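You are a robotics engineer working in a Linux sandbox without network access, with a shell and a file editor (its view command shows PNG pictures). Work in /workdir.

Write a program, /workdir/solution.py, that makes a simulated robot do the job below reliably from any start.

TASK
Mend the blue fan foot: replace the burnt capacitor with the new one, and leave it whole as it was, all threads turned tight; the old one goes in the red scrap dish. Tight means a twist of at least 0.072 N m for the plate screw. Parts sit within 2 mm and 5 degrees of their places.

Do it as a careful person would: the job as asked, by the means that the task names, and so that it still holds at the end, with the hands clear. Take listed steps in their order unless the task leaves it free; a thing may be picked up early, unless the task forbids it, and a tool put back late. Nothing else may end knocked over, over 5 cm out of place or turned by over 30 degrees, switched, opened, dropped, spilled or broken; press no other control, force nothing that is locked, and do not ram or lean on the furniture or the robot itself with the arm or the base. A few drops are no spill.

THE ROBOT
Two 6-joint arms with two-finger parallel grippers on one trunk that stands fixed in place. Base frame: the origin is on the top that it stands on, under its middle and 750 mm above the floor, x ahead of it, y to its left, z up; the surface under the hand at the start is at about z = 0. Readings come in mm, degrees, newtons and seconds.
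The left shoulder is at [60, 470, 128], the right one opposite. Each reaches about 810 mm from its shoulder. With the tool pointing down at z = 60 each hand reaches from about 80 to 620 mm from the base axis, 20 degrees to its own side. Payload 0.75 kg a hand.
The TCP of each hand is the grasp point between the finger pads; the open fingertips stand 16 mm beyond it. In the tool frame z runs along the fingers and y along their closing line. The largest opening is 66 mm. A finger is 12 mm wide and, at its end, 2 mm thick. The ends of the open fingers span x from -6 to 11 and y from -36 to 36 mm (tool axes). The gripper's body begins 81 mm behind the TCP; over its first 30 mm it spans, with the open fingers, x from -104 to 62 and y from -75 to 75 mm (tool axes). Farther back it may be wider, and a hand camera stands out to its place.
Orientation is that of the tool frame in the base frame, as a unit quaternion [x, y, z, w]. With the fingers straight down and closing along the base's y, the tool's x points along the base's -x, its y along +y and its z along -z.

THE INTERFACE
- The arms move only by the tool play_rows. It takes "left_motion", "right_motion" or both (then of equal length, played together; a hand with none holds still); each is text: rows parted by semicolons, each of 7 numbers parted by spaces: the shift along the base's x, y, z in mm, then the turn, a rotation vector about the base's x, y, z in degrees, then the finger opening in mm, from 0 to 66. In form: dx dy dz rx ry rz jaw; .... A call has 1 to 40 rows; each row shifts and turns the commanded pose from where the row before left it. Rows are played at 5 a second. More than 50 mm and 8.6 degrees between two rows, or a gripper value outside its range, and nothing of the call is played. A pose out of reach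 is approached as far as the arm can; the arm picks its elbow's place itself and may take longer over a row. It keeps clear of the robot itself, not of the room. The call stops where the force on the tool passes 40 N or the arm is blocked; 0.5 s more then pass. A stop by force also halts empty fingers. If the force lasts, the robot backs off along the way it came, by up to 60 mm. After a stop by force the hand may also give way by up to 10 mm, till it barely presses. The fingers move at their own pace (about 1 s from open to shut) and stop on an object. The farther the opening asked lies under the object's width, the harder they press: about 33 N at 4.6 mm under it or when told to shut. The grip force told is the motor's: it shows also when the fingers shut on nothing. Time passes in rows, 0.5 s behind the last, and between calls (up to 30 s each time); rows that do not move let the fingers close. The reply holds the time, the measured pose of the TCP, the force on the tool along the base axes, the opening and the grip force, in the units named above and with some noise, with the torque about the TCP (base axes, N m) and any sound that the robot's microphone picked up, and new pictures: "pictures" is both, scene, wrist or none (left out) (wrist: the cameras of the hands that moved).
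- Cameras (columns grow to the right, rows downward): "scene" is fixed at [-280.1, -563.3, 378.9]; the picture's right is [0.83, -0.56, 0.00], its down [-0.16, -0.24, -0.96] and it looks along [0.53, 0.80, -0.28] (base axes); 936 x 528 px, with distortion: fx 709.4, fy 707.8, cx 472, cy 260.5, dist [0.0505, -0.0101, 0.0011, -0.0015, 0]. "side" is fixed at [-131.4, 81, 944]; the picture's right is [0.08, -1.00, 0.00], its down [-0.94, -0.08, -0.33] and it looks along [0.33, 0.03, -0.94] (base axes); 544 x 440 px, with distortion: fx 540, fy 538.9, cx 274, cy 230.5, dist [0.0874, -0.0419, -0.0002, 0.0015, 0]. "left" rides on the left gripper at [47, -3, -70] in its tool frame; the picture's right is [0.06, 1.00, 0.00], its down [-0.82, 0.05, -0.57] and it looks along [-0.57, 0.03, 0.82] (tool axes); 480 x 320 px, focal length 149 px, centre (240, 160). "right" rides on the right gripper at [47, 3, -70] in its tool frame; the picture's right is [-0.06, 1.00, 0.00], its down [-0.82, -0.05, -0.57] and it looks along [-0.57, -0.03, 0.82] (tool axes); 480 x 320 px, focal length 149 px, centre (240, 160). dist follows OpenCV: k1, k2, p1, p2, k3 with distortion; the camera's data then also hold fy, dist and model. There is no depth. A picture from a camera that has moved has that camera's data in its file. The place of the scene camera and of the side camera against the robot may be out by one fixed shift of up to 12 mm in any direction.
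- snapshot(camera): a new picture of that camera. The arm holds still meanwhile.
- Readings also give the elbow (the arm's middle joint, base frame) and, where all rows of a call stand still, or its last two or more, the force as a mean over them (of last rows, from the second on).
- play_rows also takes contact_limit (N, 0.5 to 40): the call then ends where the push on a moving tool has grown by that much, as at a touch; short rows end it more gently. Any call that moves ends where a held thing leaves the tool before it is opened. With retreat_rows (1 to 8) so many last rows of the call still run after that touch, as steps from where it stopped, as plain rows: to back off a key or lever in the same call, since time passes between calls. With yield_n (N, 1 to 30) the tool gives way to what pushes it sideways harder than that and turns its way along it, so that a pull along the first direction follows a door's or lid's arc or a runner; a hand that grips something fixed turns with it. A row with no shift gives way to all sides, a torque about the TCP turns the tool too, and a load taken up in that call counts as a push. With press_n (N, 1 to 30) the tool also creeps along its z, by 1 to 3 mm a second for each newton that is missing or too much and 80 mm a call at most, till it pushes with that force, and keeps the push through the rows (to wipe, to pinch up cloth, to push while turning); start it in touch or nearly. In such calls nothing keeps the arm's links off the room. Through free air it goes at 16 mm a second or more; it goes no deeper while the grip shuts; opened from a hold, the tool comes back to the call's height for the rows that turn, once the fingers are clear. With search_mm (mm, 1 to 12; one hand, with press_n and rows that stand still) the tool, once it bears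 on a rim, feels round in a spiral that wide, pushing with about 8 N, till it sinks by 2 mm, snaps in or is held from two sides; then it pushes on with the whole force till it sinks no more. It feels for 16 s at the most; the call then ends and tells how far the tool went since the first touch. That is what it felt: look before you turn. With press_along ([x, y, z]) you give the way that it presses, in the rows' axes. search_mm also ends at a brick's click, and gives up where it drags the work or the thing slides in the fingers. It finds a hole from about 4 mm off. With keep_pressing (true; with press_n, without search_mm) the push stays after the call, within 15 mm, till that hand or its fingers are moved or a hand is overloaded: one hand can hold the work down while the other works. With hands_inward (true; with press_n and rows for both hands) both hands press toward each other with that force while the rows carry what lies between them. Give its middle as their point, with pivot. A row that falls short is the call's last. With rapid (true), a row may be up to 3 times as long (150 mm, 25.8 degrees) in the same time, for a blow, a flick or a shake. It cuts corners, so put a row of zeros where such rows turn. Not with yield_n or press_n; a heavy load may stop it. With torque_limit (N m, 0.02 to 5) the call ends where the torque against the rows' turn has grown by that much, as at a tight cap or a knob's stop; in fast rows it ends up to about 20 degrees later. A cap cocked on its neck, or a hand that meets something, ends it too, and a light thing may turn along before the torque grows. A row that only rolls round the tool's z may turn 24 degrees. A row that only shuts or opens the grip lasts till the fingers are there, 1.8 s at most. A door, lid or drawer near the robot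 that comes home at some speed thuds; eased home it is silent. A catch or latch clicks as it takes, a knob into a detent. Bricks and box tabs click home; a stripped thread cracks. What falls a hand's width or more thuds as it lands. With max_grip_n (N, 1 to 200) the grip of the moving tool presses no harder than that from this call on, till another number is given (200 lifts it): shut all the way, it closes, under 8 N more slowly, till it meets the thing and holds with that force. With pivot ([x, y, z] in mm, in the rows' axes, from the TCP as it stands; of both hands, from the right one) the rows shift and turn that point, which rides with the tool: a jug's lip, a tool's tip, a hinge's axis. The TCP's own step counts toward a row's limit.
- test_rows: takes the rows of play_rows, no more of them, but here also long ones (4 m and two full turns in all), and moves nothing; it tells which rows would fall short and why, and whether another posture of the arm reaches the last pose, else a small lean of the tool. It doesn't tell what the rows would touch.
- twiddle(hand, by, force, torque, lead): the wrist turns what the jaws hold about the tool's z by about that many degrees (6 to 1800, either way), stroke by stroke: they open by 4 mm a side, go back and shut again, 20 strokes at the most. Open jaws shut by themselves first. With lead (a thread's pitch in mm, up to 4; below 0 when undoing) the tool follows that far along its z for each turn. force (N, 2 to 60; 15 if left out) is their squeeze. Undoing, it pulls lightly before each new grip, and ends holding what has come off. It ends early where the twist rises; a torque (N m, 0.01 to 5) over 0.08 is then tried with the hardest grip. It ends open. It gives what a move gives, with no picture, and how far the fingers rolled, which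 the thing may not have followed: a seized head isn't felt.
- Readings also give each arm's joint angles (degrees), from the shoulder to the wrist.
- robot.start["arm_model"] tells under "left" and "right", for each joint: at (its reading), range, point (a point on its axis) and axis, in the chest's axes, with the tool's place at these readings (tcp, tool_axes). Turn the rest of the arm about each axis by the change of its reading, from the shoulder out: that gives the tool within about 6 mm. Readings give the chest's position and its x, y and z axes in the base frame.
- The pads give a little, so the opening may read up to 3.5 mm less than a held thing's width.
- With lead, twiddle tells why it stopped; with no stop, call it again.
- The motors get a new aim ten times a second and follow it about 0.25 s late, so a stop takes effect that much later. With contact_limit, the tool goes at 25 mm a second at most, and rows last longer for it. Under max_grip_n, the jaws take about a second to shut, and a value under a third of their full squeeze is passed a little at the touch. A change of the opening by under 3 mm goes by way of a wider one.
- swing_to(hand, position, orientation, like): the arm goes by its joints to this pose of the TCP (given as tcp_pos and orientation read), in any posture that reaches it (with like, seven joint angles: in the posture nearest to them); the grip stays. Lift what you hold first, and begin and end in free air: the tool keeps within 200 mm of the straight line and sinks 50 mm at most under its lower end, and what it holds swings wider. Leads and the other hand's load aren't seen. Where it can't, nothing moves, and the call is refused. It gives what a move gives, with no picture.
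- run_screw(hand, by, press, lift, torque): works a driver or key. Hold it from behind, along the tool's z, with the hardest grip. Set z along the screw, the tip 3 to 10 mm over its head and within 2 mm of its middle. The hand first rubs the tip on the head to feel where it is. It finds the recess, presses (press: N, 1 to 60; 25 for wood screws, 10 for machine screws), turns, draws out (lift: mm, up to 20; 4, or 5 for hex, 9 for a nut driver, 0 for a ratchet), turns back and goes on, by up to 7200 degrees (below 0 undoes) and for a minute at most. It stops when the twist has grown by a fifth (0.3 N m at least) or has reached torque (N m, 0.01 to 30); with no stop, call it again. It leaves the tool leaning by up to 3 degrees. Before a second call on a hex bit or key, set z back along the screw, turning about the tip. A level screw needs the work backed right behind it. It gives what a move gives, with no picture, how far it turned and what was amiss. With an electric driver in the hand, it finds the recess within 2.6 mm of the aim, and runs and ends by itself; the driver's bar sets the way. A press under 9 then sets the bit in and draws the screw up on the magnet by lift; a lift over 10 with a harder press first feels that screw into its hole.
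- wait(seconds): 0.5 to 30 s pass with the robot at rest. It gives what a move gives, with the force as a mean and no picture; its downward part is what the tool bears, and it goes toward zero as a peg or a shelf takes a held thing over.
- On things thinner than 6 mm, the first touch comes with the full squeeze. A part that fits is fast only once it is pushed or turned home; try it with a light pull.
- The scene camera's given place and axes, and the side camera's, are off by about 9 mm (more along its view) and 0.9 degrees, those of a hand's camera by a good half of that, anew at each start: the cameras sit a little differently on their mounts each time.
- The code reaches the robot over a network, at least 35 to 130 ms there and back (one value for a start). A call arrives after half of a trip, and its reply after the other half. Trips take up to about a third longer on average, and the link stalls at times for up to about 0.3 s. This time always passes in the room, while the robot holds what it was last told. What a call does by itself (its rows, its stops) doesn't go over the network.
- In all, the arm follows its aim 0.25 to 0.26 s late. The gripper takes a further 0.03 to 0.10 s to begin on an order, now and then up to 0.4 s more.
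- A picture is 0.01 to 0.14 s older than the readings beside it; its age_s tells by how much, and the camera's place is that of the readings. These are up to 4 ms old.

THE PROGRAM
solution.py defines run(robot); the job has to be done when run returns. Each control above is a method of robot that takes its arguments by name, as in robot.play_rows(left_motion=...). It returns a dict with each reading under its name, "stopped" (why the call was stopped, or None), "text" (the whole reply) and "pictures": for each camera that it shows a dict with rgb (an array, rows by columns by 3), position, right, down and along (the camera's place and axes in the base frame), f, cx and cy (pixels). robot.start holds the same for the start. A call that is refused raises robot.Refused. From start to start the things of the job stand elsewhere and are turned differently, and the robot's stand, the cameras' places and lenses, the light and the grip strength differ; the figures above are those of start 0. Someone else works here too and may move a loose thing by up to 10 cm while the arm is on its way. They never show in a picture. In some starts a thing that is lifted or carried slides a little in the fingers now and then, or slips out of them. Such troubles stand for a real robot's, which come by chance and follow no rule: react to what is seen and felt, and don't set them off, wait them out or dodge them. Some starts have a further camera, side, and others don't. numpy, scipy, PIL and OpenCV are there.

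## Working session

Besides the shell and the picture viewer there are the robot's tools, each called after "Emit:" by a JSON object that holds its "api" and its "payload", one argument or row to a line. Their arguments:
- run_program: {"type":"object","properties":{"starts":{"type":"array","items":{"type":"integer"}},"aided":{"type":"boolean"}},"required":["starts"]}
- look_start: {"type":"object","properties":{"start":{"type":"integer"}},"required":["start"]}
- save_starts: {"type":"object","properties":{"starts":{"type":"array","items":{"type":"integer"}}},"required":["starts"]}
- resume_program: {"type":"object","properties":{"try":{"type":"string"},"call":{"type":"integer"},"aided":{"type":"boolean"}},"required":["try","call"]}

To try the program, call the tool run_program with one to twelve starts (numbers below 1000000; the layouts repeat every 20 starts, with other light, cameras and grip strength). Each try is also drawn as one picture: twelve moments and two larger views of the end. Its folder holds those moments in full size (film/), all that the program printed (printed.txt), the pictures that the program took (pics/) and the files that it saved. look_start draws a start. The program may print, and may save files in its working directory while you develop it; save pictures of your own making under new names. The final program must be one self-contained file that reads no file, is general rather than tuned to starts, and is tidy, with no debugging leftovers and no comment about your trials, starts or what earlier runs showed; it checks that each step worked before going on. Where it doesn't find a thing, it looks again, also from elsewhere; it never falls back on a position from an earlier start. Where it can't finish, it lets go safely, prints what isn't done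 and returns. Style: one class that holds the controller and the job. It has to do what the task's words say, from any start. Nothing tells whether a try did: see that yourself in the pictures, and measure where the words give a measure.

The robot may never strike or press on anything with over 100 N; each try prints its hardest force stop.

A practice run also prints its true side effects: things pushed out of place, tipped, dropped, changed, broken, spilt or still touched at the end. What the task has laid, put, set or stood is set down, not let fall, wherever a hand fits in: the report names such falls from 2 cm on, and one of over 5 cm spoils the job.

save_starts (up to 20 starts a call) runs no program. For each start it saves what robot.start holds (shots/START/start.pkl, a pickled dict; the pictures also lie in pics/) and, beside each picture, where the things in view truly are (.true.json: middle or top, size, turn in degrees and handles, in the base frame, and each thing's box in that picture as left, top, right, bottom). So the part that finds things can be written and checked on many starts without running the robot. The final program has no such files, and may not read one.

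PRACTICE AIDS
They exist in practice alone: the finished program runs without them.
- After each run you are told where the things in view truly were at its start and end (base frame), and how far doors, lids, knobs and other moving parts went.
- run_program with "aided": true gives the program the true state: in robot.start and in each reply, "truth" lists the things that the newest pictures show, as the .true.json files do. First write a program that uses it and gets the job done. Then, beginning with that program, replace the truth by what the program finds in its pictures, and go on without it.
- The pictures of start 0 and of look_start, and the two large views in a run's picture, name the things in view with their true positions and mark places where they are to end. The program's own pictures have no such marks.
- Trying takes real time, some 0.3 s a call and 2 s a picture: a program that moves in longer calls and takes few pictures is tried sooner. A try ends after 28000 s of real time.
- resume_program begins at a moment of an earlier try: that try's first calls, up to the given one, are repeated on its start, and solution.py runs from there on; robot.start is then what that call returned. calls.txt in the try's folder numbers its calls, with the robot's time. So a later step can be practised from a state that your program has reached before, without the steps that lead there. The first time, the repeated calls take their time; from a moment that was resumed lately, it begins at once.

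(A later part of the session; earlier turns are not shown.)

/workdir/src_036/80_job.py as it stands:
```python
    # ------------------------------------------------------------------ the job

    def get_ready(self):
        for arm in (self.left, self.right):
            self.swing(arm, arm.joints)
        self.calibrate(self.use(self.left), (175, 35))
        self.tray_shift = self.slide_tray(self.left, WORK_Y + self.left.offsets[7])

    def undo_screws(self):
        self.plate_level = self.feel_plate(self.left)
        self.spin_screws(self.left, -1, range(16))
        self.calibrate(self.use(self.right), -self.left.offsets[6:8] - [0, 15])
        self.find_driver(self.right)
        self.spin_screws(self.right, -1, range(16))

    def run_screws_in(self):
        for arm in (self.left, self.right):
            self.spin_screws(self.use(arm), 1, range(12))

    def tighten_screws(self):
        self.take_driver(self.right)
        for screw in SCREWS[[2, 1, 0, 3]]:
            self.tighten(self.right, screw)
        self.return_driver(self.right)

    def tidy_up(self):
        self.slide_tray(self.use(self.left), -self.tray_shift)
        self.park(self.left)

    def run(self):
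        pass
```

```bash
cd /workdir && cat src/30_setup.py src/40_screws.py src/50_plate.py
```

```text
    # ------------------------------------------------------------------ getting ready

    def park(self, arm):
        """Draw the hand up and back to its own side."""
        shoulder = arm.points[1] + arm.offsets[6:]
        goal = upright((shoulder[0] + 130, shoulder[1] - 130 * arm.side, PARK_Z), -60 * arm.side)
        self.travel(arm, goal, heights=[PARK_Z])

    def use(self, arm):
        """Make room for this arm."""
        other = self.left if arm is self.right else self.right
        if other.command[1, 3] * other.side < 270 or other.command[2, 3] < 240:
            self.park(other)
        return arm

    def calibrate(self, arm, spot):
        """Learn how the camera sits on the hand, and where the foot is; the search begins at a spot in the base frame."""
        yaw = -90 * arm.side
        for aside in (0, 60, -40, 120):
            arm.offsets, arm.doubt = np.zeros(9), np.diag(FIRST_DOUBT ** 2)
            x, y = spot[0], spot[1] + aside * arm.side
            self.move(arm, upright((x, y + 60 * arm.side, PARK_Z), yaw), 40, jaw=30)
            views = [self.picture(arm)]
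            self.move(arm, upright((x, y, 200 if aside < 100 else PARK_Z), yaw), 40, jaw=66)
            arm.mount, agreed = self.fit_mount(arm, views + [self.picture(arm)])
            view = self.picture(arm)
            camera = self.find_foot(view)
            step, _, found = self.fit_rim(view, camera, np.diag(np.array([10, 10, 10, 3, 3, 3]) ** -2.0))
            if agreed > 0.5 and found > 0.6:
                break
        else:
            raise RuntimeError(f"the {arm.name} camera doesn't find the fan foot")
        tool = nudge(camera, step) @ np.linalg.inv(arm.mount)
        arm.offsets[6:8] = gap(tool, self.pose(arm))[:2]
        for _ in range(3):
            slopes = np.c_[self.forward(arm, arm.joints + arm.offsets[:6])[1], np.eye(6)[:, :3]]
            expected = slopes @ arm.doubt @ slopes.T + np.diag([2, 2, 2, 0.5, 0.5, 0.5]) ** 2
            arm.offsets += arm.doubt @ slopes.T @ np.linalg.solve(expected, gap(tool, self.pose(arm)))
        for (x, y, z), turn in (((0, 20, 140), 0), ((0, 20, 130), 80), ((40, 40, 125), 0)):
            self.move(arm, upright((x, y * arm.side, z), yaw + turn * arm.side))
            self.look(arm)
        self.inspect(arm)

    def inspect(self, arm):
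        """Look at the foot from above till its place is certain; gives the last view."""
        for x, y, z in ((0, 20, 120), (0, 15, 110), (20, 30, 140), (-20, 10, 150), (0, 20, 120)):
            self.travel(arm, upright((x, y * arm.side, z), -90 * arm.side), 66 if arm.load is None else 0)
            view = self.look(arm)
            if view.agreed > 0.6 and np.linalg.norm(view.surprise[:3]) < 2.5:
                return view
            self.unsettle(3, 1)
        raise RuntimeError("the fan foot isn't seen in its place")

    def slide_tray(self, distance):
        """Shift the tray along its length by the rib of the screwed-on plate."""
        arm = self.use(self.left)
        self.unsettle()
        self.inspect(arm)
        require(self.grasp(arm, SEAT @ RIB_GRIP, 34, RIB_WIDTH), "the plate's rib can't be gripped")
        start, lead = self.pose(arm), np.sign(distance) * np.array([3.0, 8, 0])
        for share in np.linspace(0, 1, int(abs(distance) / 15) + 3)[1:]:
            goal = frame((0, share * distance, 0)) @ start
            self.move(arm, frame(lead) @ goal, 8, learn=False)
            lead = np.clip(lead + 0.7 * gap(goal, self.pose(arm))[:3], [-10, -16, -2], [10, 16, 2])
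            if arm.opening < 6:
                break
        moved = gap(self.pose(arm), start)[:2]
        for each in (self.left, self.right):
            each.offsets[6:8] -= moved
        self.tray_shift += moved[1]
        self.move(arm, self.pose(arm), learn=False)
        self.set_jaw(arm, 34)
        self.move(arm, raised(self.pose(arm), 25))
        self.unsettle(4, 2)
        self.inspect(arm)
        require(abs(moved[1] - distance) < 15, "the tray didn't go the whole way")

    def grasp(self, arm, grip, jaw, width):
        """Come down on a thing of this width and shut the fingers on it; False if they don't get it."""
        self.travel(arm, raised(grip, 35), jaw)
        self.move(arm, raised(grip, 14), 15)
        if self.steer(arm, grip[:3, 3]):
            self.set_jaw(arm, 0)
            if abs(arm.opening + 0.5 - width) < 2:
                return True
        self.set_jaw(arm, jaw)
        self.move(arm, raised(grip, 35))
        return False

    def hold(self, arm, grip):
        """Note that the hand has taken a load; grip is the tool's pose in the load's frame."""
        arm.load = np.linalg.inv(grip)
        arm.origin, self.slip = self.held(arm), None

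    def see_load(self, arm, parts, give):
        """Find anew how the load sits between the fingers; give is how far it may have sunk or tipped."""
        view, pads = self.picture(arm), self.pose(arm) @ frame((PAD_X, 0, TIP - 4))
        inside = np.linalg.inv(pads) @ self.held(arm)
        parts, spread = [place(inside, part) for part in parts], (3, 0.02, give, 0.02, 0.8 * give, 0.02)
        fits = [fit_body([view], pads @ frame((x, 0, z)), parts, spread, (3, 2, 1.5))
                for x, z in product((0, -3, 3), (0, -give, give))]
        found, agreed = fit_body([view], max(fits, key=lambda fit: fit[1])[0], parts, spread, (1.5, 1.5))
        dbg('#%d' % self.robot.n, 'load %.2f' % agreed, gap(np.linalg.inv(pads) @ found, np.eye(4)))
        if agreed > 0.5:
            arm.load = np.linalg.inv(self.pose(arm)) @ found @ inside

    def release(self, arm, push, jaw):
        """Take the push off a thing that has been set down, let go of it and rise."""
        self.press(arm, -push)
        arm.load = None
        self.set_jaw(arm, jaw)
        self.move(arm, raised(self.pose(arm), 30), 10, learn=False)

    def lower(self, arm, goal):
        """Bring the load down at a pose till it bears on something; gives the push."""
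        self.carry(arm, raised(goal, 20), 15)
        self.steer(arm, raised(goal, 5)[:3, 3], 3)
        return self.touch_down(arm, raised(goal, -12)[:3, 3], 3)
    # ------------------------------------------------------------------ the screws, by hand

    @staticmethod
    def roll_steps(arm, pivot, angle, count):
        """Steps that roll the hand about a pivot given in its own frame; above zero is the way that tightens."""
        poses = [arm.command @ pivot @ frame(turn=(0, 0, turn)) @ np.linalg.inv(pivot)
                 for turn in np.linspace(0, angle, count + 1)]
        return [gap(*pair) for pair in zip(poses[1:], poses)]

    def pinch_screw(self, arm, screw, yaw, rise):
        """Take hold of a screw's head that stands this far out."""
        for aside in PECKS[:4]:
            self.unsettle()
            self.inspect(arm)
            grip = upright(screw + aside + [0, 0, PLATE_Z + TIP + rise], yaw) @ frame((-PAD_X, 0, 0))
            if self.grasp(arm, grip, 26, HEAD_WIDTH):
                return
            rise = max(rise - 1.5, -1)
        raise RuntimeError("a screw's head can't be gripped")

    def twirl(self, arm, angle, rise):
        """Give the pinched head two strokes, with the fingertips just clear of the plate; False if it is lost."""
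        clear = self.pose(arm)[2, 3] - TIP - PLATE_Z
        lift = 1.5 if clear < -0.2 and arm.force[2] > 3.5 else np.clip(0.5 * (rise - clear), -1, 0.5)
        back = self.roll_steps(arm, frame((PAD_X - 0.8, 0, 0)), -angle, 8)
        steps = [STILL, *back, STILL]
        rows = 2 * ([(step, 18) for step in steps] + [(-step, 0) for step in steps[::-1]])
        rows[1] = (back[0] + [0, 0, lift, 0, 0, 0], 18)
        return self.play(arm, rows, rapid=True) and abs(arm.opening - HEAD_WIDTH) < 1.5

    def spin_screw(self, screw, pairs):
        """Twirl a screw with the hand on its side. A head that is run home may twist out of the fingers."""
        arm, pairs = self.use(self.left if screw[1] > 0 else self.right), list(pairs)
        for _ in range(8):
            self.pinch_screw(arm, screw, -20 * arm.side - pairs[0][0] / 2, pairs[0][1])
            while pairs and self.twirl(arm, *pairs[0]):
                pairs.pop(0)
            self.set_jaw(arm, 22 if arm.opening > 2 else 0)
            self.move(arm, raised(self.pose(arm), 30), learn=False)
            self.swing(arm, arm.joints)
            if pairs in ([], RUN_IN[-1:]):
                return
        raise RuntimeError("a screw keeps slipping out of the fingers")

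    # ------------------------------------------------------------------ the plate

    def feel_plate(self, arm):
        """The height, by the joints alone, at which the fingertips meet the plate beside its rib."""
        grip = SEAT @ RIB_GRIP
        self.travel(arm, raised(grip, 20), 34)
        self.move(arm, raised(grip, 7), 10)
        push = self.touch_down(arm, raised(grip, -9)[:3, 3], 3)
        level = self.forward(arm, arm.joints)[0][2, 3]
        self.release(arm, push, 34)
        dbg('#%d' % self.robot.n, 'level', level, self.plate_level, self.true('bottom'))
        return level

    def grip_plate(self, arm, pose):
        require(self.grasp(arm, pose @ RIB_GRIP, 34, RIB_WIDTH), "the plate's rib can't be gripped")
        self.hold(arm, RIB_GRIP)

    def free_plate(self, arm):
        """Lift the plate out of its seat and aside; False if the foot's rim comes along."""
        self.unsettle()
        self.inspect(arm)
        self.grip_plate(arm, SEAT)
        self.steer(arm, raised(self.held(arm), 12)[:3, 3], 3)
        self.shift(arm, (-17, 0, 2))
        view = self.picture(arm)
        rim = sample(view.blue, project(view, view.camera, filled((70, 0, RIM_Z), (86, 40, RIM_Z), 1))).mean()
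        dbg('#%d' % self.robot.n, 'rim', rim, self.held(arm)[:3, 3], arm.force, self.true('blue fan'))
        if rim < 0.18:
            self.shift(arm, (17, 0, -2))
            self.seat_plate(arm)
        return arm.load is not None

    def survey(self, arm, ends, height):
        """Pictures from above a stretch, taken from either side of it in turn."""
        views = []
        for index, spot in enumerate(np.linspace(*ends, int(np.linalg.norm(ends[1] - ends[0]) / 100) + 2)):
            above = upright((spot[0] + 30 * (-1) ** index, spot[1] + 15 * arm.side, height), -90 * arm.side)
            self.travel(arm, above, 66, (height, OVERHEAD_Z))
            views.append(self.picture(arm))
        return views

    def find_plate(self, arm, ends):
        """Search for the plate along a stretch, wider and from higher up if need be."""
        for height, margin in ((190, 30), (240, 110)):
            views = self.survey(arm, ends, height)
            spots = filled((*ends.min(0)[:2] - margin, 0), (*ends.max(0)[:2] + margin, 0), 20)[::2]
            fits = [fit_body(views, lying_plate(spot), PLATE[:2], (8, 8, 5, 4, 4, 4), (10, 6, 4, 2.5, 1.5))
                    for spot in spots]
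            pose, agreed = max(fits, key=lambda fit: fit[1])
            dbg('#%d' % self.robot.n, 'find plate %.2f' % agreed, gap(pose, np.eye(4)), self.true('bottom', 'blue fan'))
            if agreed > 0.5:
                return pose
        raise RuntimeError("the plate isn't found")

    def approach_plate(self, arm):
        """Bring the hand over the loose plate and see just where it lies; it may have fallen into its seat."""
        if self.slip is not None:
            self.plate = self.find_plate(arm, self.slip)
        for _ in range(3):
            self.travel(arm, self.plate @ frame((0, 20, 70)) @ RIB_GRIP, 66)
            pose, agreed = fit_body([self.picture(arm)], self.plate, PLATE[:2], (5, 5, 3, 2, 2, 3), (10, 6, 4, 2.5, 1.5))
            dbg('#%d' % self.robot.n, 'plate %.2f' % agreed, gap(pose, np.eye(4)), self.true('bottom', 'blue fan'))
            self.plate = pose if agreed > 0.55 else self.find_plate(arm, np.tile(pose[:3, 3], (2, 1)))
            if agreed > 0.55:
                break
        if np.abs(self.plate[:2, 3]).max() < 3:
            self.plate = self.slip = None

    def pick_plate(self, arm):
        """Take the plate if it is off its seat, and lift it till its screws hang free."""
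        if arm.load is None and (self.plate is not None or self.slip is not None):
            self.approach_plate(arm)
            if self.plate is not None:
                self.grip_plate(arm, self.plate)
                self.steer(arm, raised(self.held(arm), 12)[:3, 3], 3)

    def carry_plate(self, arm, goal):
        """Bring the plate over a place, high enough for its screws to clear the rim."""
        self.shift(arm, (0, 0, CARRY_Z - self.held(arm)[2, 3]))
        self.see_load(arm, PLATE, 3)
        self.carry(arm, raised(goal, CARRY_Z - goal[2, 3]))
        self.see_load(arm, PLATE, 3)

    def seat_plate(self, arm):
        """Let the plate down into the rim. Swirling it drags the tip of each screw into its boss."""
        middle = SEAT[:3, 3]
        self.steer(arm, middle + [0, 0, 10], 2)
        self.steer(arm, middle + [0, 0, 6], 1.2)
        dbg('seat', self.held(arm)[:3, 3], self.true('plate s', 'blue f'))
        for radius in (2.5, 4.5):
            self.swirl(arm, middle, radius)
            dbg('seat', self.held(arm)[:3, 3], self.true('plate s', 'blue f'))
        push = self.touch_down(arm, middle - [0, 0, 8], 3)
        dbg('seat', self.held(arm)[:3, 3], self.true('plate s', 'blue f'))
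        self.swirl(arm, middle, 2.5)
        dbg('seat', self.held(arm)[:3, 3], self.true('plate s', 'blue f'))
        self.plate = None
        self.release(arm, push, 22)

    def take_plate_off(self):
        """Rest the plate across a corner of the tray, where its screws can hang down."""
        arm = self.use(self.left)
        if self.dish is None:
            self.find_dish(arm)
        self.pick_plate(arm)
        if arm.load is None and not self.free_plate(arm):
            for screw in SCREWS[::-1]:
                self.spin_screw(screw, 2 * UNDO[-1:])
            raise RuntimeError("a screw still held the plate")
        self.plate = frame((-97 * np.sign(self.dish[0, 3]), 232, 16))
        self.carry_plate(arm, self.plate)
        self.release(arm, self.lower(arm, self.plate), 22)

    def put_plate_back(self):
        arm = self.use(self.left)
        if arm.load is None and self.slip is None:
            self.unsettle()
            self.inspect(arm)
            self.move(arm, upright((0, 0, 90), -90), 10)
            self.look(arm)
        self.pick_plate(arm)
        if arm.load is None:
            self.grip_plate(arm, raised(SEAT, 2))
        else:
            self.carry_plate(arm, SEAT)
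        self.seat_plate(arm)
        require(self.feel_plate(arm) < self.plate_level + 1.2, "the plate stands proud of its seat")
```

```bash
cd /workdir && cat src/60_capacitor.py src/70_driver.py src/80_job.py src/90_tail.py
```

```text
    # ------------------------------------------------------------------ the capacitors

    def see_capacitor(self, view, near, reach):
        """The best place within reach for the new capacitor, whose top is an even, cool grey; and its score."""
        red, green, blue = cv2.split(np.log(view.colour + 10))
        cool = blue - 0.3 * red - 0.9 * green
        grey = view.free * (abs(blue - red - 0.1) < 0.14) * (abs(green - red - 0.02) < 0.07) * (green < 4.62)
        grey *= 1 - cover(view, FOOT)
        if self.plate is not None:
            grey *= 1 - cover(view, place(self.plate, PLATE[0]))
        if self.holder is not None:
            grey *= 1 - cover(view, np.vstack([circle(19, self.holder + [0, 0, z]) for z in (25, 130)]))
        layers, best = cv2.merge([cool, cool ** 2, grey]), (None, 0.0)
        for yaw in range(0, 180, 9):
            places = place(frame((*near[:2], CAPACITOR[2]), (0, 0, yaw)), grid(reach + 25, 1.5))
            places[..., 2] += MAT_Z * (2 * abs(places[..., :2]) < TRAY).all(2)
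            plan = top_view(view, layers, places)
            mean, square, share = cv2.split(cv2.blur(plan, (7, 23)))
            ends, flanks = cv2.blur(plan[..., 0], (9, 3)), cv2.blur(plan[..., 0], (3, 23))
            sides = mean - np.array([np.roll(ends, 14, 0), np.roll(ends, -14, 0),
                                     np.roll(flanks, 7, 1), np.roll(flanks, -7, 1)])
            score = (sides.min(0) + sides.mean(0)) / (2 * np.sqrt(abs(square - mean ** 2)) + 0.03)
            score *= (share > 0.85) & (sides.min(0) > 0.01) & (abs(places[..., 0] - 50) < 170)
            score *= np.linalg.norm(places[..., :2] - near[:2], axis=2) < reach
            _, peak, _, (j, i) = cv2.minMaxLoc(score)
            if peak > best[1]:
                best = frame(places[i, j] - [0, 0, CAPACITOR[2] / 2], (0, 0, yaw)), peak
        return best

    def plan_grip(self, pose, goals):
        """The arm, grip, width and goal that move a capacitor from its pose to one of the goals with most room."""
        def room(arm, tool, jaw):
            postures = [self.joints_for(arm, raised(tool, height)) for height in (0, 70)]
            if any(joints is None or abs(joints[2] - 82) > 57 or abs(joints[5]) > 168 for joints in postures):
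                return -np.inf
            return min(self.clearance(arm, postures[0], jaw), self.clearance(arm, postures[1], 66), 12,
                       postures[1][2] / 4)
        best = 0, None
        for rise, tilt, turn in product((3, 7), (0, -15, 15, -30, 30, -45, 45), (0, 180, 90, 270)):
            grip = frame((0, 0, rise), (0, 0, turn)) @ frame(turn=(0, 180 + tilt, 0)) @ frame((-PAD_X, 0, 2 - TIP))
            width = CAPACITOR[0] if turn % 180 else CAPACITOR[1]
            merit = 14 - abs(tilt) / 12 - width / 7 - rise / 2
            for arm, goal in product((self.left, self.right), goals):
                if merit + 12 > best[0]:
                    least = min(room(arm, pose @ grip, width + 15), room(arm, goal @ grip, width + 11))
                    if least > 1 and merit + least > best[0]:
                        best = merit + least, (arm, grip, width, goal)
        require(best[1], "no hand gets at the capacitor")
        return best[1]

    def find_dish(self, arm):
        for x, y in ((0, 150), (30, 215), (90, 90), (-40, 90), (60, 280)):
            self.travel(arm, upright((x, y, 250), -90), arm.jaw if arm.load is not None else 66)
            view = self.picture(arm)
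            for pose, *sizes in patches(view, view.red > 0.06, 24):
                if np.abs(np.subtract(sizes, DISH)).max() < 15:
                    self.dish = pose
                    return
        raise RuntimeError("the red dish isn't found")

    def pull_old_capacitor(self, arm, helper):
        """Pull the burnt capacitor with one hand while the other holds the foot down."""
        self.unsettle()
        self.inspect(arm)
        grip = frame((0, 0, 38.5), (-30, 0, 0)) @ upright((0, 0, 0), -90) @ frame((-PAD_X, 0, -10))
        self.move(arm, frame((0, 200, 120)) @ grip, jaw=34)
        self.inspect(helper)
        wall = frame((-77.5, -45, 42), (25, 0, 0)) @ upright((0, 0, 0), 90) @ frame((-PAD_X, 0, 0))
        self.move(helper, raised(wall, 43), jaw=30)
        self.move(helper, raised(wall, 5), 10, learn=False)
        self.set_jaw(helper, 0)
        require(helper.opening > 2, "the foot can't be held down")
        require(self.grasp(arm, grip, 34, CAPACITOR[1]), "the burnt capacitor can't be gripped")
        self.hold(arm, np.linalg.inv(SOCKET) @ grip)
        self.move(arm, raised(self.pose(arm), 24), 3, learn=False)
        self.carry(arm, raised(SOCKET, 50), 15)
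        self.set_jaw(helper, 30)
        self.move(helper, raised(wall, 60), learn=False)
        self.park(helper)

    def scrap_old_capacitor(self):
        arm = self.use(self.left)
        if arm.load is None:
            self.pull_old_capacitor(arm, self.right)
        for _ in range(3):
            goal = frame(np.r_[self.dish[:2, 3], DISH_Z + CAPACITOR[2] / 2] - SOCKET[:3, 3]) @ SOCKET
            self.carry(arm, raised(goal, 57))
            view = self.picture(arm)
            floor = project(view, view.camera, circle(24, np.r_[goal[:2, 3], DISH_Z]))
            visible = sample(view.free * (1 - cover(view, place(self.held(arm), 1.2 * BLOCK[0]))), floor) > 0.5
            dbg('#%d' % self.robot.n, 'dish', visible.sum(), np.mean(sample(view.red, floor[visible]) > 0.04))
            if np.mean(sample(view.red, floor[visible]) > 0.04) > 0.8:
                self.release(arm, self.lower(arm, goal), 28)
                return
            self.find_dish(arm)
        raise RuntimeError("the red dish doesn't stay in one place")

    def spot_capacitor(self, arm, near):
        """Take a picture and fit the new capacitor's top close to a pose; None if it isn't there."""
        view = self.picture(arm)
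        pose, score = self.see_capacitor(view, near[:3, 3], 30)
        dbg('#%d' % self.robot.n, 'spot %.1f' % score, pose is not None and gap(pose, np.eye(4)))
        if score < 2.2:
            return None
        pose = min((pose, pose @ frame(turn=(0, 0, 180))), key=lambda p: abs(gap(p, near)[5]))
        pose, agreed = fit_body([view], pose, BLOCK[1:], (2, 2, 0.5, 0.1, 0.1, 5), (2.5, 1.5, 1.5))
        dbg('     fit %.2f' % agreed, gap(pose, np.eye(4)), self.true('new cap'))
        return pose if agreed * score > 1.5 else None

    def scout_capacitor(self, arm, x, y):
        """Look for the new capacitor round a place, then from straight above what seems to be it; None if it isn't."""
        self.travel(self.use(arm), upright((x, y, OVERHEAD_Z if abs(y) > 100 else 170), -90 * arm.side), 66)
        pose, score = self.see_capacitor(self.picture(arm), (x, y), 150)
        dbg('#%d' % self.robot.n, 'scout %.1f' % score, pose is not None and gap(pose, np.eye(4)))
        for height in (150, OVERHEAD_Z) if score > 1.4 else ():
            above = upright((*pose[:2, 3], height), -90 * arm.side) @ frame((-40, 0, 0))
            joints = self.joints_for(arm, above)
            if joints is not None and self.clearance(arm, joints, 66) > 12:
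                self.travel(arm, above)
                return self.spot_capacitor(arm, pose)
        return self.spot_capacitor(arm, pose) if score > 2.2 else None

    def pick_capacitor(self):
        """Search the table for the new capacitor and pick it up."""
        for scout, x, y in 2 * ((self.left, 40, 130), (self.left, 110, 30), (self.right, 10, -150),
                                (self.right, 100, -60), (self.right, -20, -240), (self.left, 60, 230)):
            pose = self.scout_capacitor(scout, x, y)
            if pose is None:
                continue
            arm, grip, width, self.socket = self.plan_grip(pose, [SOCKET, SOCKET @ frame(turn=(0, 0, 180))])
            dbg('plan', arm.name, width, Rotation.from_matrix((grip @ frame(turn=(0, 180, 0)))[:3, :3]).as_euler('ZYX', degrees=True))
            for height in (70, 35):
                self.travel(self.use(arm), raised(pose @ grip, height), 66)
                seen = self.spot_capacitor(arm, pose)
                pose = pose if seen is None else seen
            if seen is not None and self.grasp(arm, pose @ grip, width + 15, width):
                self.hold(arm, grip)
                self.move(arm, raised(self.pose(arm), 70), 15)
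                return
        raise RuntimeError("the new capacitor isn't found")

    def fit_new_capacitor(self):
        if self.left.load is None and self.right.load is None:
            self.pick_capacitor()
        arm, goal = self.right if self.left.load is None else self.left, self.socket
        self.sounds = ""
        for aside in PECKS:
            self.travel(arm, raised(goal, 55) @ np.linalg.inv(arm.load))
            self.unsettle()
            self.inspect(arm)
            self.see_load(arm, BLOCK, 0.15)
            self.travel(arm, raised(goal, 50) @ np.linalg.inv(arm.load))
            self.look(arm)
            self.carry(arm, raised(goal, 25), 15)
            self.steer(arm, goal[:3, 3] + aside + [0, 0, 13])
            dbg('above', self.held(arm)[:3, 3], self.true('new cap', 'blue fan'))
            push = self.touch_down(arm, goal[:3, 3] + aside - [0, 0, 5], 5)
            while self.held(arm)[2, 3] < goal[2, 3] + 5 and push < (12 if "snap" in self.sounds else 25):
                self.press(arm, 7)
                push += 7
            dbg('peck', push, self.held(arm)[:3, 3], self.true('new cap', 'blue fan'))
            if "snap" in self.sounds:
                self.release(arm, push, arm.opening + 12)
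                return
            self.press(arm, -push)
            self.carry(arm, raised(goal, 25), 10, learn=False)
        self.empty_hand(arm)
        raise RuntimeError("the new capacitor doesn't snap into its socket")

    # ------------------------------------------------------------------ the screwdriver

    def see_cap(self, arm, near, within):
        """The middle of the screwdriver's red cap, if it shows near this place."""
        view = self.picture(arm)
        for pose, length, width in patches(view, view.red > 0.06, CAP_Z):
            if 25 < width <= length < 45 and np.linalg.norm(pose[:2, 3] - near[:2]) < within:
                return pose[:3, 3]
        return None

    def find_driver(self, arm):
        """Find the screwdriver that stands on the right half of the tray, and end above it."""
        for x, y in ((0, -170), (40, -220), (-40, -140)):
            self.travel(arm, upright((x, y, PARK_Z), 90), 66)
            cap = self.see_cap(arm, (0, -220), 125)
            if cap is not None:
                self.move(arm, upright((*cap[:2], OVERHEAD_Z), DRIVER_YAW))
                cap = self.see_cap(arm, cap, 8)
            if cap is not None:
                self.holder = np.r_[cap[:2], HOLDER_Z]
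                return
        raise RuntimeError("the screwdriver isn't found")

    def take_driver(self, arm):
        self.find_driver(arm)
        grip = upright((*self.holder[:2], HANDLE_Z), DRIVER_YAW)
        self.move(arm, raised(grip, 10), 20)
        self.steer(arm, grip[:3, 3], 3)
        self.set_jaw(arm, 0)
        require(20 < arm.opening < 38, "the screwdriver's handle was missed")
        self.hold(arm, frame((0, 0, DRIVER_TIP_Z - self.pose(arm)[2, 3])))
        arm.origin = None
        self.move(arm, raised(self.pose(arm), 98), 8)
        self.measure_tip(arm)

    def measure_tip(self, arm):
        """Find the driver's black tip in the hand, against the pale mat."""
        length = arm.load[2, 3]
        self.move(arm, upright((15, -200, 240), DRIVER_YAW))
        view = self.picture(arm)
        around = np.mgrid[-6:6:0.1, -6:6:0.1].reshape(2, -1).T + project(view, arm.mount, (0, 0, length))
        bar = ndimage.gaussian_filter(np.log(view.light + 10), (0.9, 1.3), order=(2, 0))
        pixel = around[np.argmax(ndimage.map_coordinates(bar, around.T[::-1]))]
        ray = arm.mount[:3, :3] @ np.r_[(pixel - view.centre) / view.f, 1]
        arm.load = frame(arm.mount[:3, 3] + ray * (length - 6 - arm.mount[2, 3]) / ray[2] + [-1.2, 0, 6])
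        return view

    def return_driver(self, arm):
        """Stand the screwdriver in its holder again."""
        for aside in PECKS:
            view = self.measure_tip(arm)
            self.holder, score = find_ring(view, self.holder, 14, 4, 10)
            dbg(self.holder, score, arm.load[:3,3])
            mouth = frame(self.holder + aside) @ upright((0, 0, 0), DRIVER_YAW)
            self.carry(arm, raised(mouth, 14))
            self.steer(arm, raised(mouth, 3)[:3, 3])
            if not self.touch_down(arm, raised(mouth, -7)[:3, 3], 6):
                break
            self.carry(arm, raised(mouth, 14))
        else:
            raise RuntimeError("the screwdriver doesn't go into its holder")
        home = raised(mouth, DRIVER_TIP_Z - HOLDER_Z)
        self.carry(arm, raised(home, 4), 6, learn=False)
        self.touch_down(arm, raised(home, -2)[:3, 3])
        arm.load = None
        self.set_jaw(arm, 66)
        self.move(arm, raised(self.pose(arm), OVERHEAD_Z - HANDLE_Z), 20)

    def tighten(self, screw):
        """Set the driver into a screw and turn till the twist is well over what is asked."""
        arm = self.use(self.right)
        if arm.load is None:
            self.take_driver(arm)
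        for aside in PECKS:
            head = upright(screw + aside + [0, 0, PLATE_Z + HEAD_HEIGHT], 115)
            self.travel(arm, raised(head, 22) @ np.linalg.inv(arm.load))
            self.unsettle(0.6, 0.3)
            self.look(arm)
            self.carry(arm, raised(head, 14))
            self.steer(arm, raised(head, 3)[:3, 3])
            push = self.touch_down(arm, raised(head, -8)[:3, 3], 3)
            self.press(arm, 8)
            j = arm.joints[5]; p0 = self.held(arm)[:3, 3] - screw
            free = self.play(arm, [(step, 0) for step in self.roll_steps(arm, arm.load, 180, 30)], torque_limit=TWIST)
            astray = np.linalg.norm(self.held(arm)[:2, 3] - screw[:2])
            dbg('#%d' % self.robot.n, 'tighten', screw[:2], p0, self.held(arm)[:3, 3] - screw, not free, '%.0f' % (arm.joints[5] - j))
            if free:
                self.press(arm, -8 - push)
            self.move(arm, raised(self.pose(arm), 28), learn=False)
            self.swing(arm, arm.joints)
            if not free and astray < 4.5:
                return
        self.measure_tip(arm)
        raise RuntimeError("a screw doesn't get tight")

    # ------------------------------------------------------------------ the job

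    def draw_tray(self):
        """Find the foot, and slide its tray to where both hands reach all screws."""
        self.recover()
        self.calibrate(self.use(self.left), (175, 35))
        self.slide_tray(WORK_Y + self.left.offsets[7])
        self.plate_level = self.feel_plate(self.left)

    def ready_right_hand(self):
        self.calibrate(self.use(self.right), -self.left.offsets[6:8] - [0, 15])
        self.find_driver(self.right)

    def empty_hand(self, arm):
        """Put what the hand still holds back where it was taken."""
        if arm.load is not None and arm.origin is None:
            self.return_driver(arm)
        elif arm.load is not None:
            self.travel(arm, raised(arm.origin, 60) @ np.linalg.inv(arm.load))
            self.release(arm, self.lower(arm, arm.origin), arm.opening + 10)

    def return_tray(self):
        if abs(self.tray_shift) > 10:
            require(self.plate is None, "without the plate there is nothing to pull it by")
            self.slide_tray(-self.tray_shift)

    def recover(self):
        """Get both hands into free air, with their commands known."""
        for arm in (self.left, self.right):
            if arm.load is None:
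                self.set_jaw(arm, min(arm.opening + 12, 66))
            if self.held(arm)[2, 3] < 95:
                self.shift(arm, (0, 0, 100 - self.held(arm)[2, 3]))
            self.swing(arm, arm.joints)

    def attempt(self, words, action, *arguments):
        """Do one step of the job, several times if need be; False if it doesn't work."""
        for again in range(5):
            try:
                if again:
                    self.recover()
                action(*arguments)
                return True
            except (RuntimeError, self.robot.Refused) as trouble:
                print(f"Trouble with {words}: {trouble}.")
        return False

    def steps(self):
        return [("finding the fan foot", self.draw_tray),
                ("finding the screwdriver", self.ready_right_hand),
                *(("undoing the screws", self.spin_screw, screw, UNDO) for screw in SCREWS[::-1]),
                ("taking the plate off", self.take_plate_off),
                ("putting the burnt capacitor in the dish", self.scrap_old_capacitor),
                ("fitting the new capacitor", self.fit_new_capacitor),
                ("putting the plate back", self.put_plate_back),
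                *(("running the screws in", self.spin_screw, screw, RUN_IN) for screw in SCREWS),
                *(("tightening the screws", self.tighten, screw) for screw in SCREWS[[2, 1, 0, 3]])]

    def last_steps(self):
        return [*(("putting down what a hand holds", self.empty_hand, arm) for arm in (self.left, self.right)),
                ("sliding the tray back", self.return_tray),
                *(("drawing the hands back", self.park, arm) for arm in (self.left, self.right))]

    def run(self):
        undone = self.steps()
        while undone and self.attempt(*undone[0]):
            undone.pop(0)
        undone += [step for step in self.last_steps() if not self.attempt(*step)]
        if undone:
            print("Not done:", ", ".join(dict.fromkeys(step[0] for step in undone)))
        else:
            print("The fan foot is mended.")


def run(robot):
    FanFootRepair(robot).run()
```

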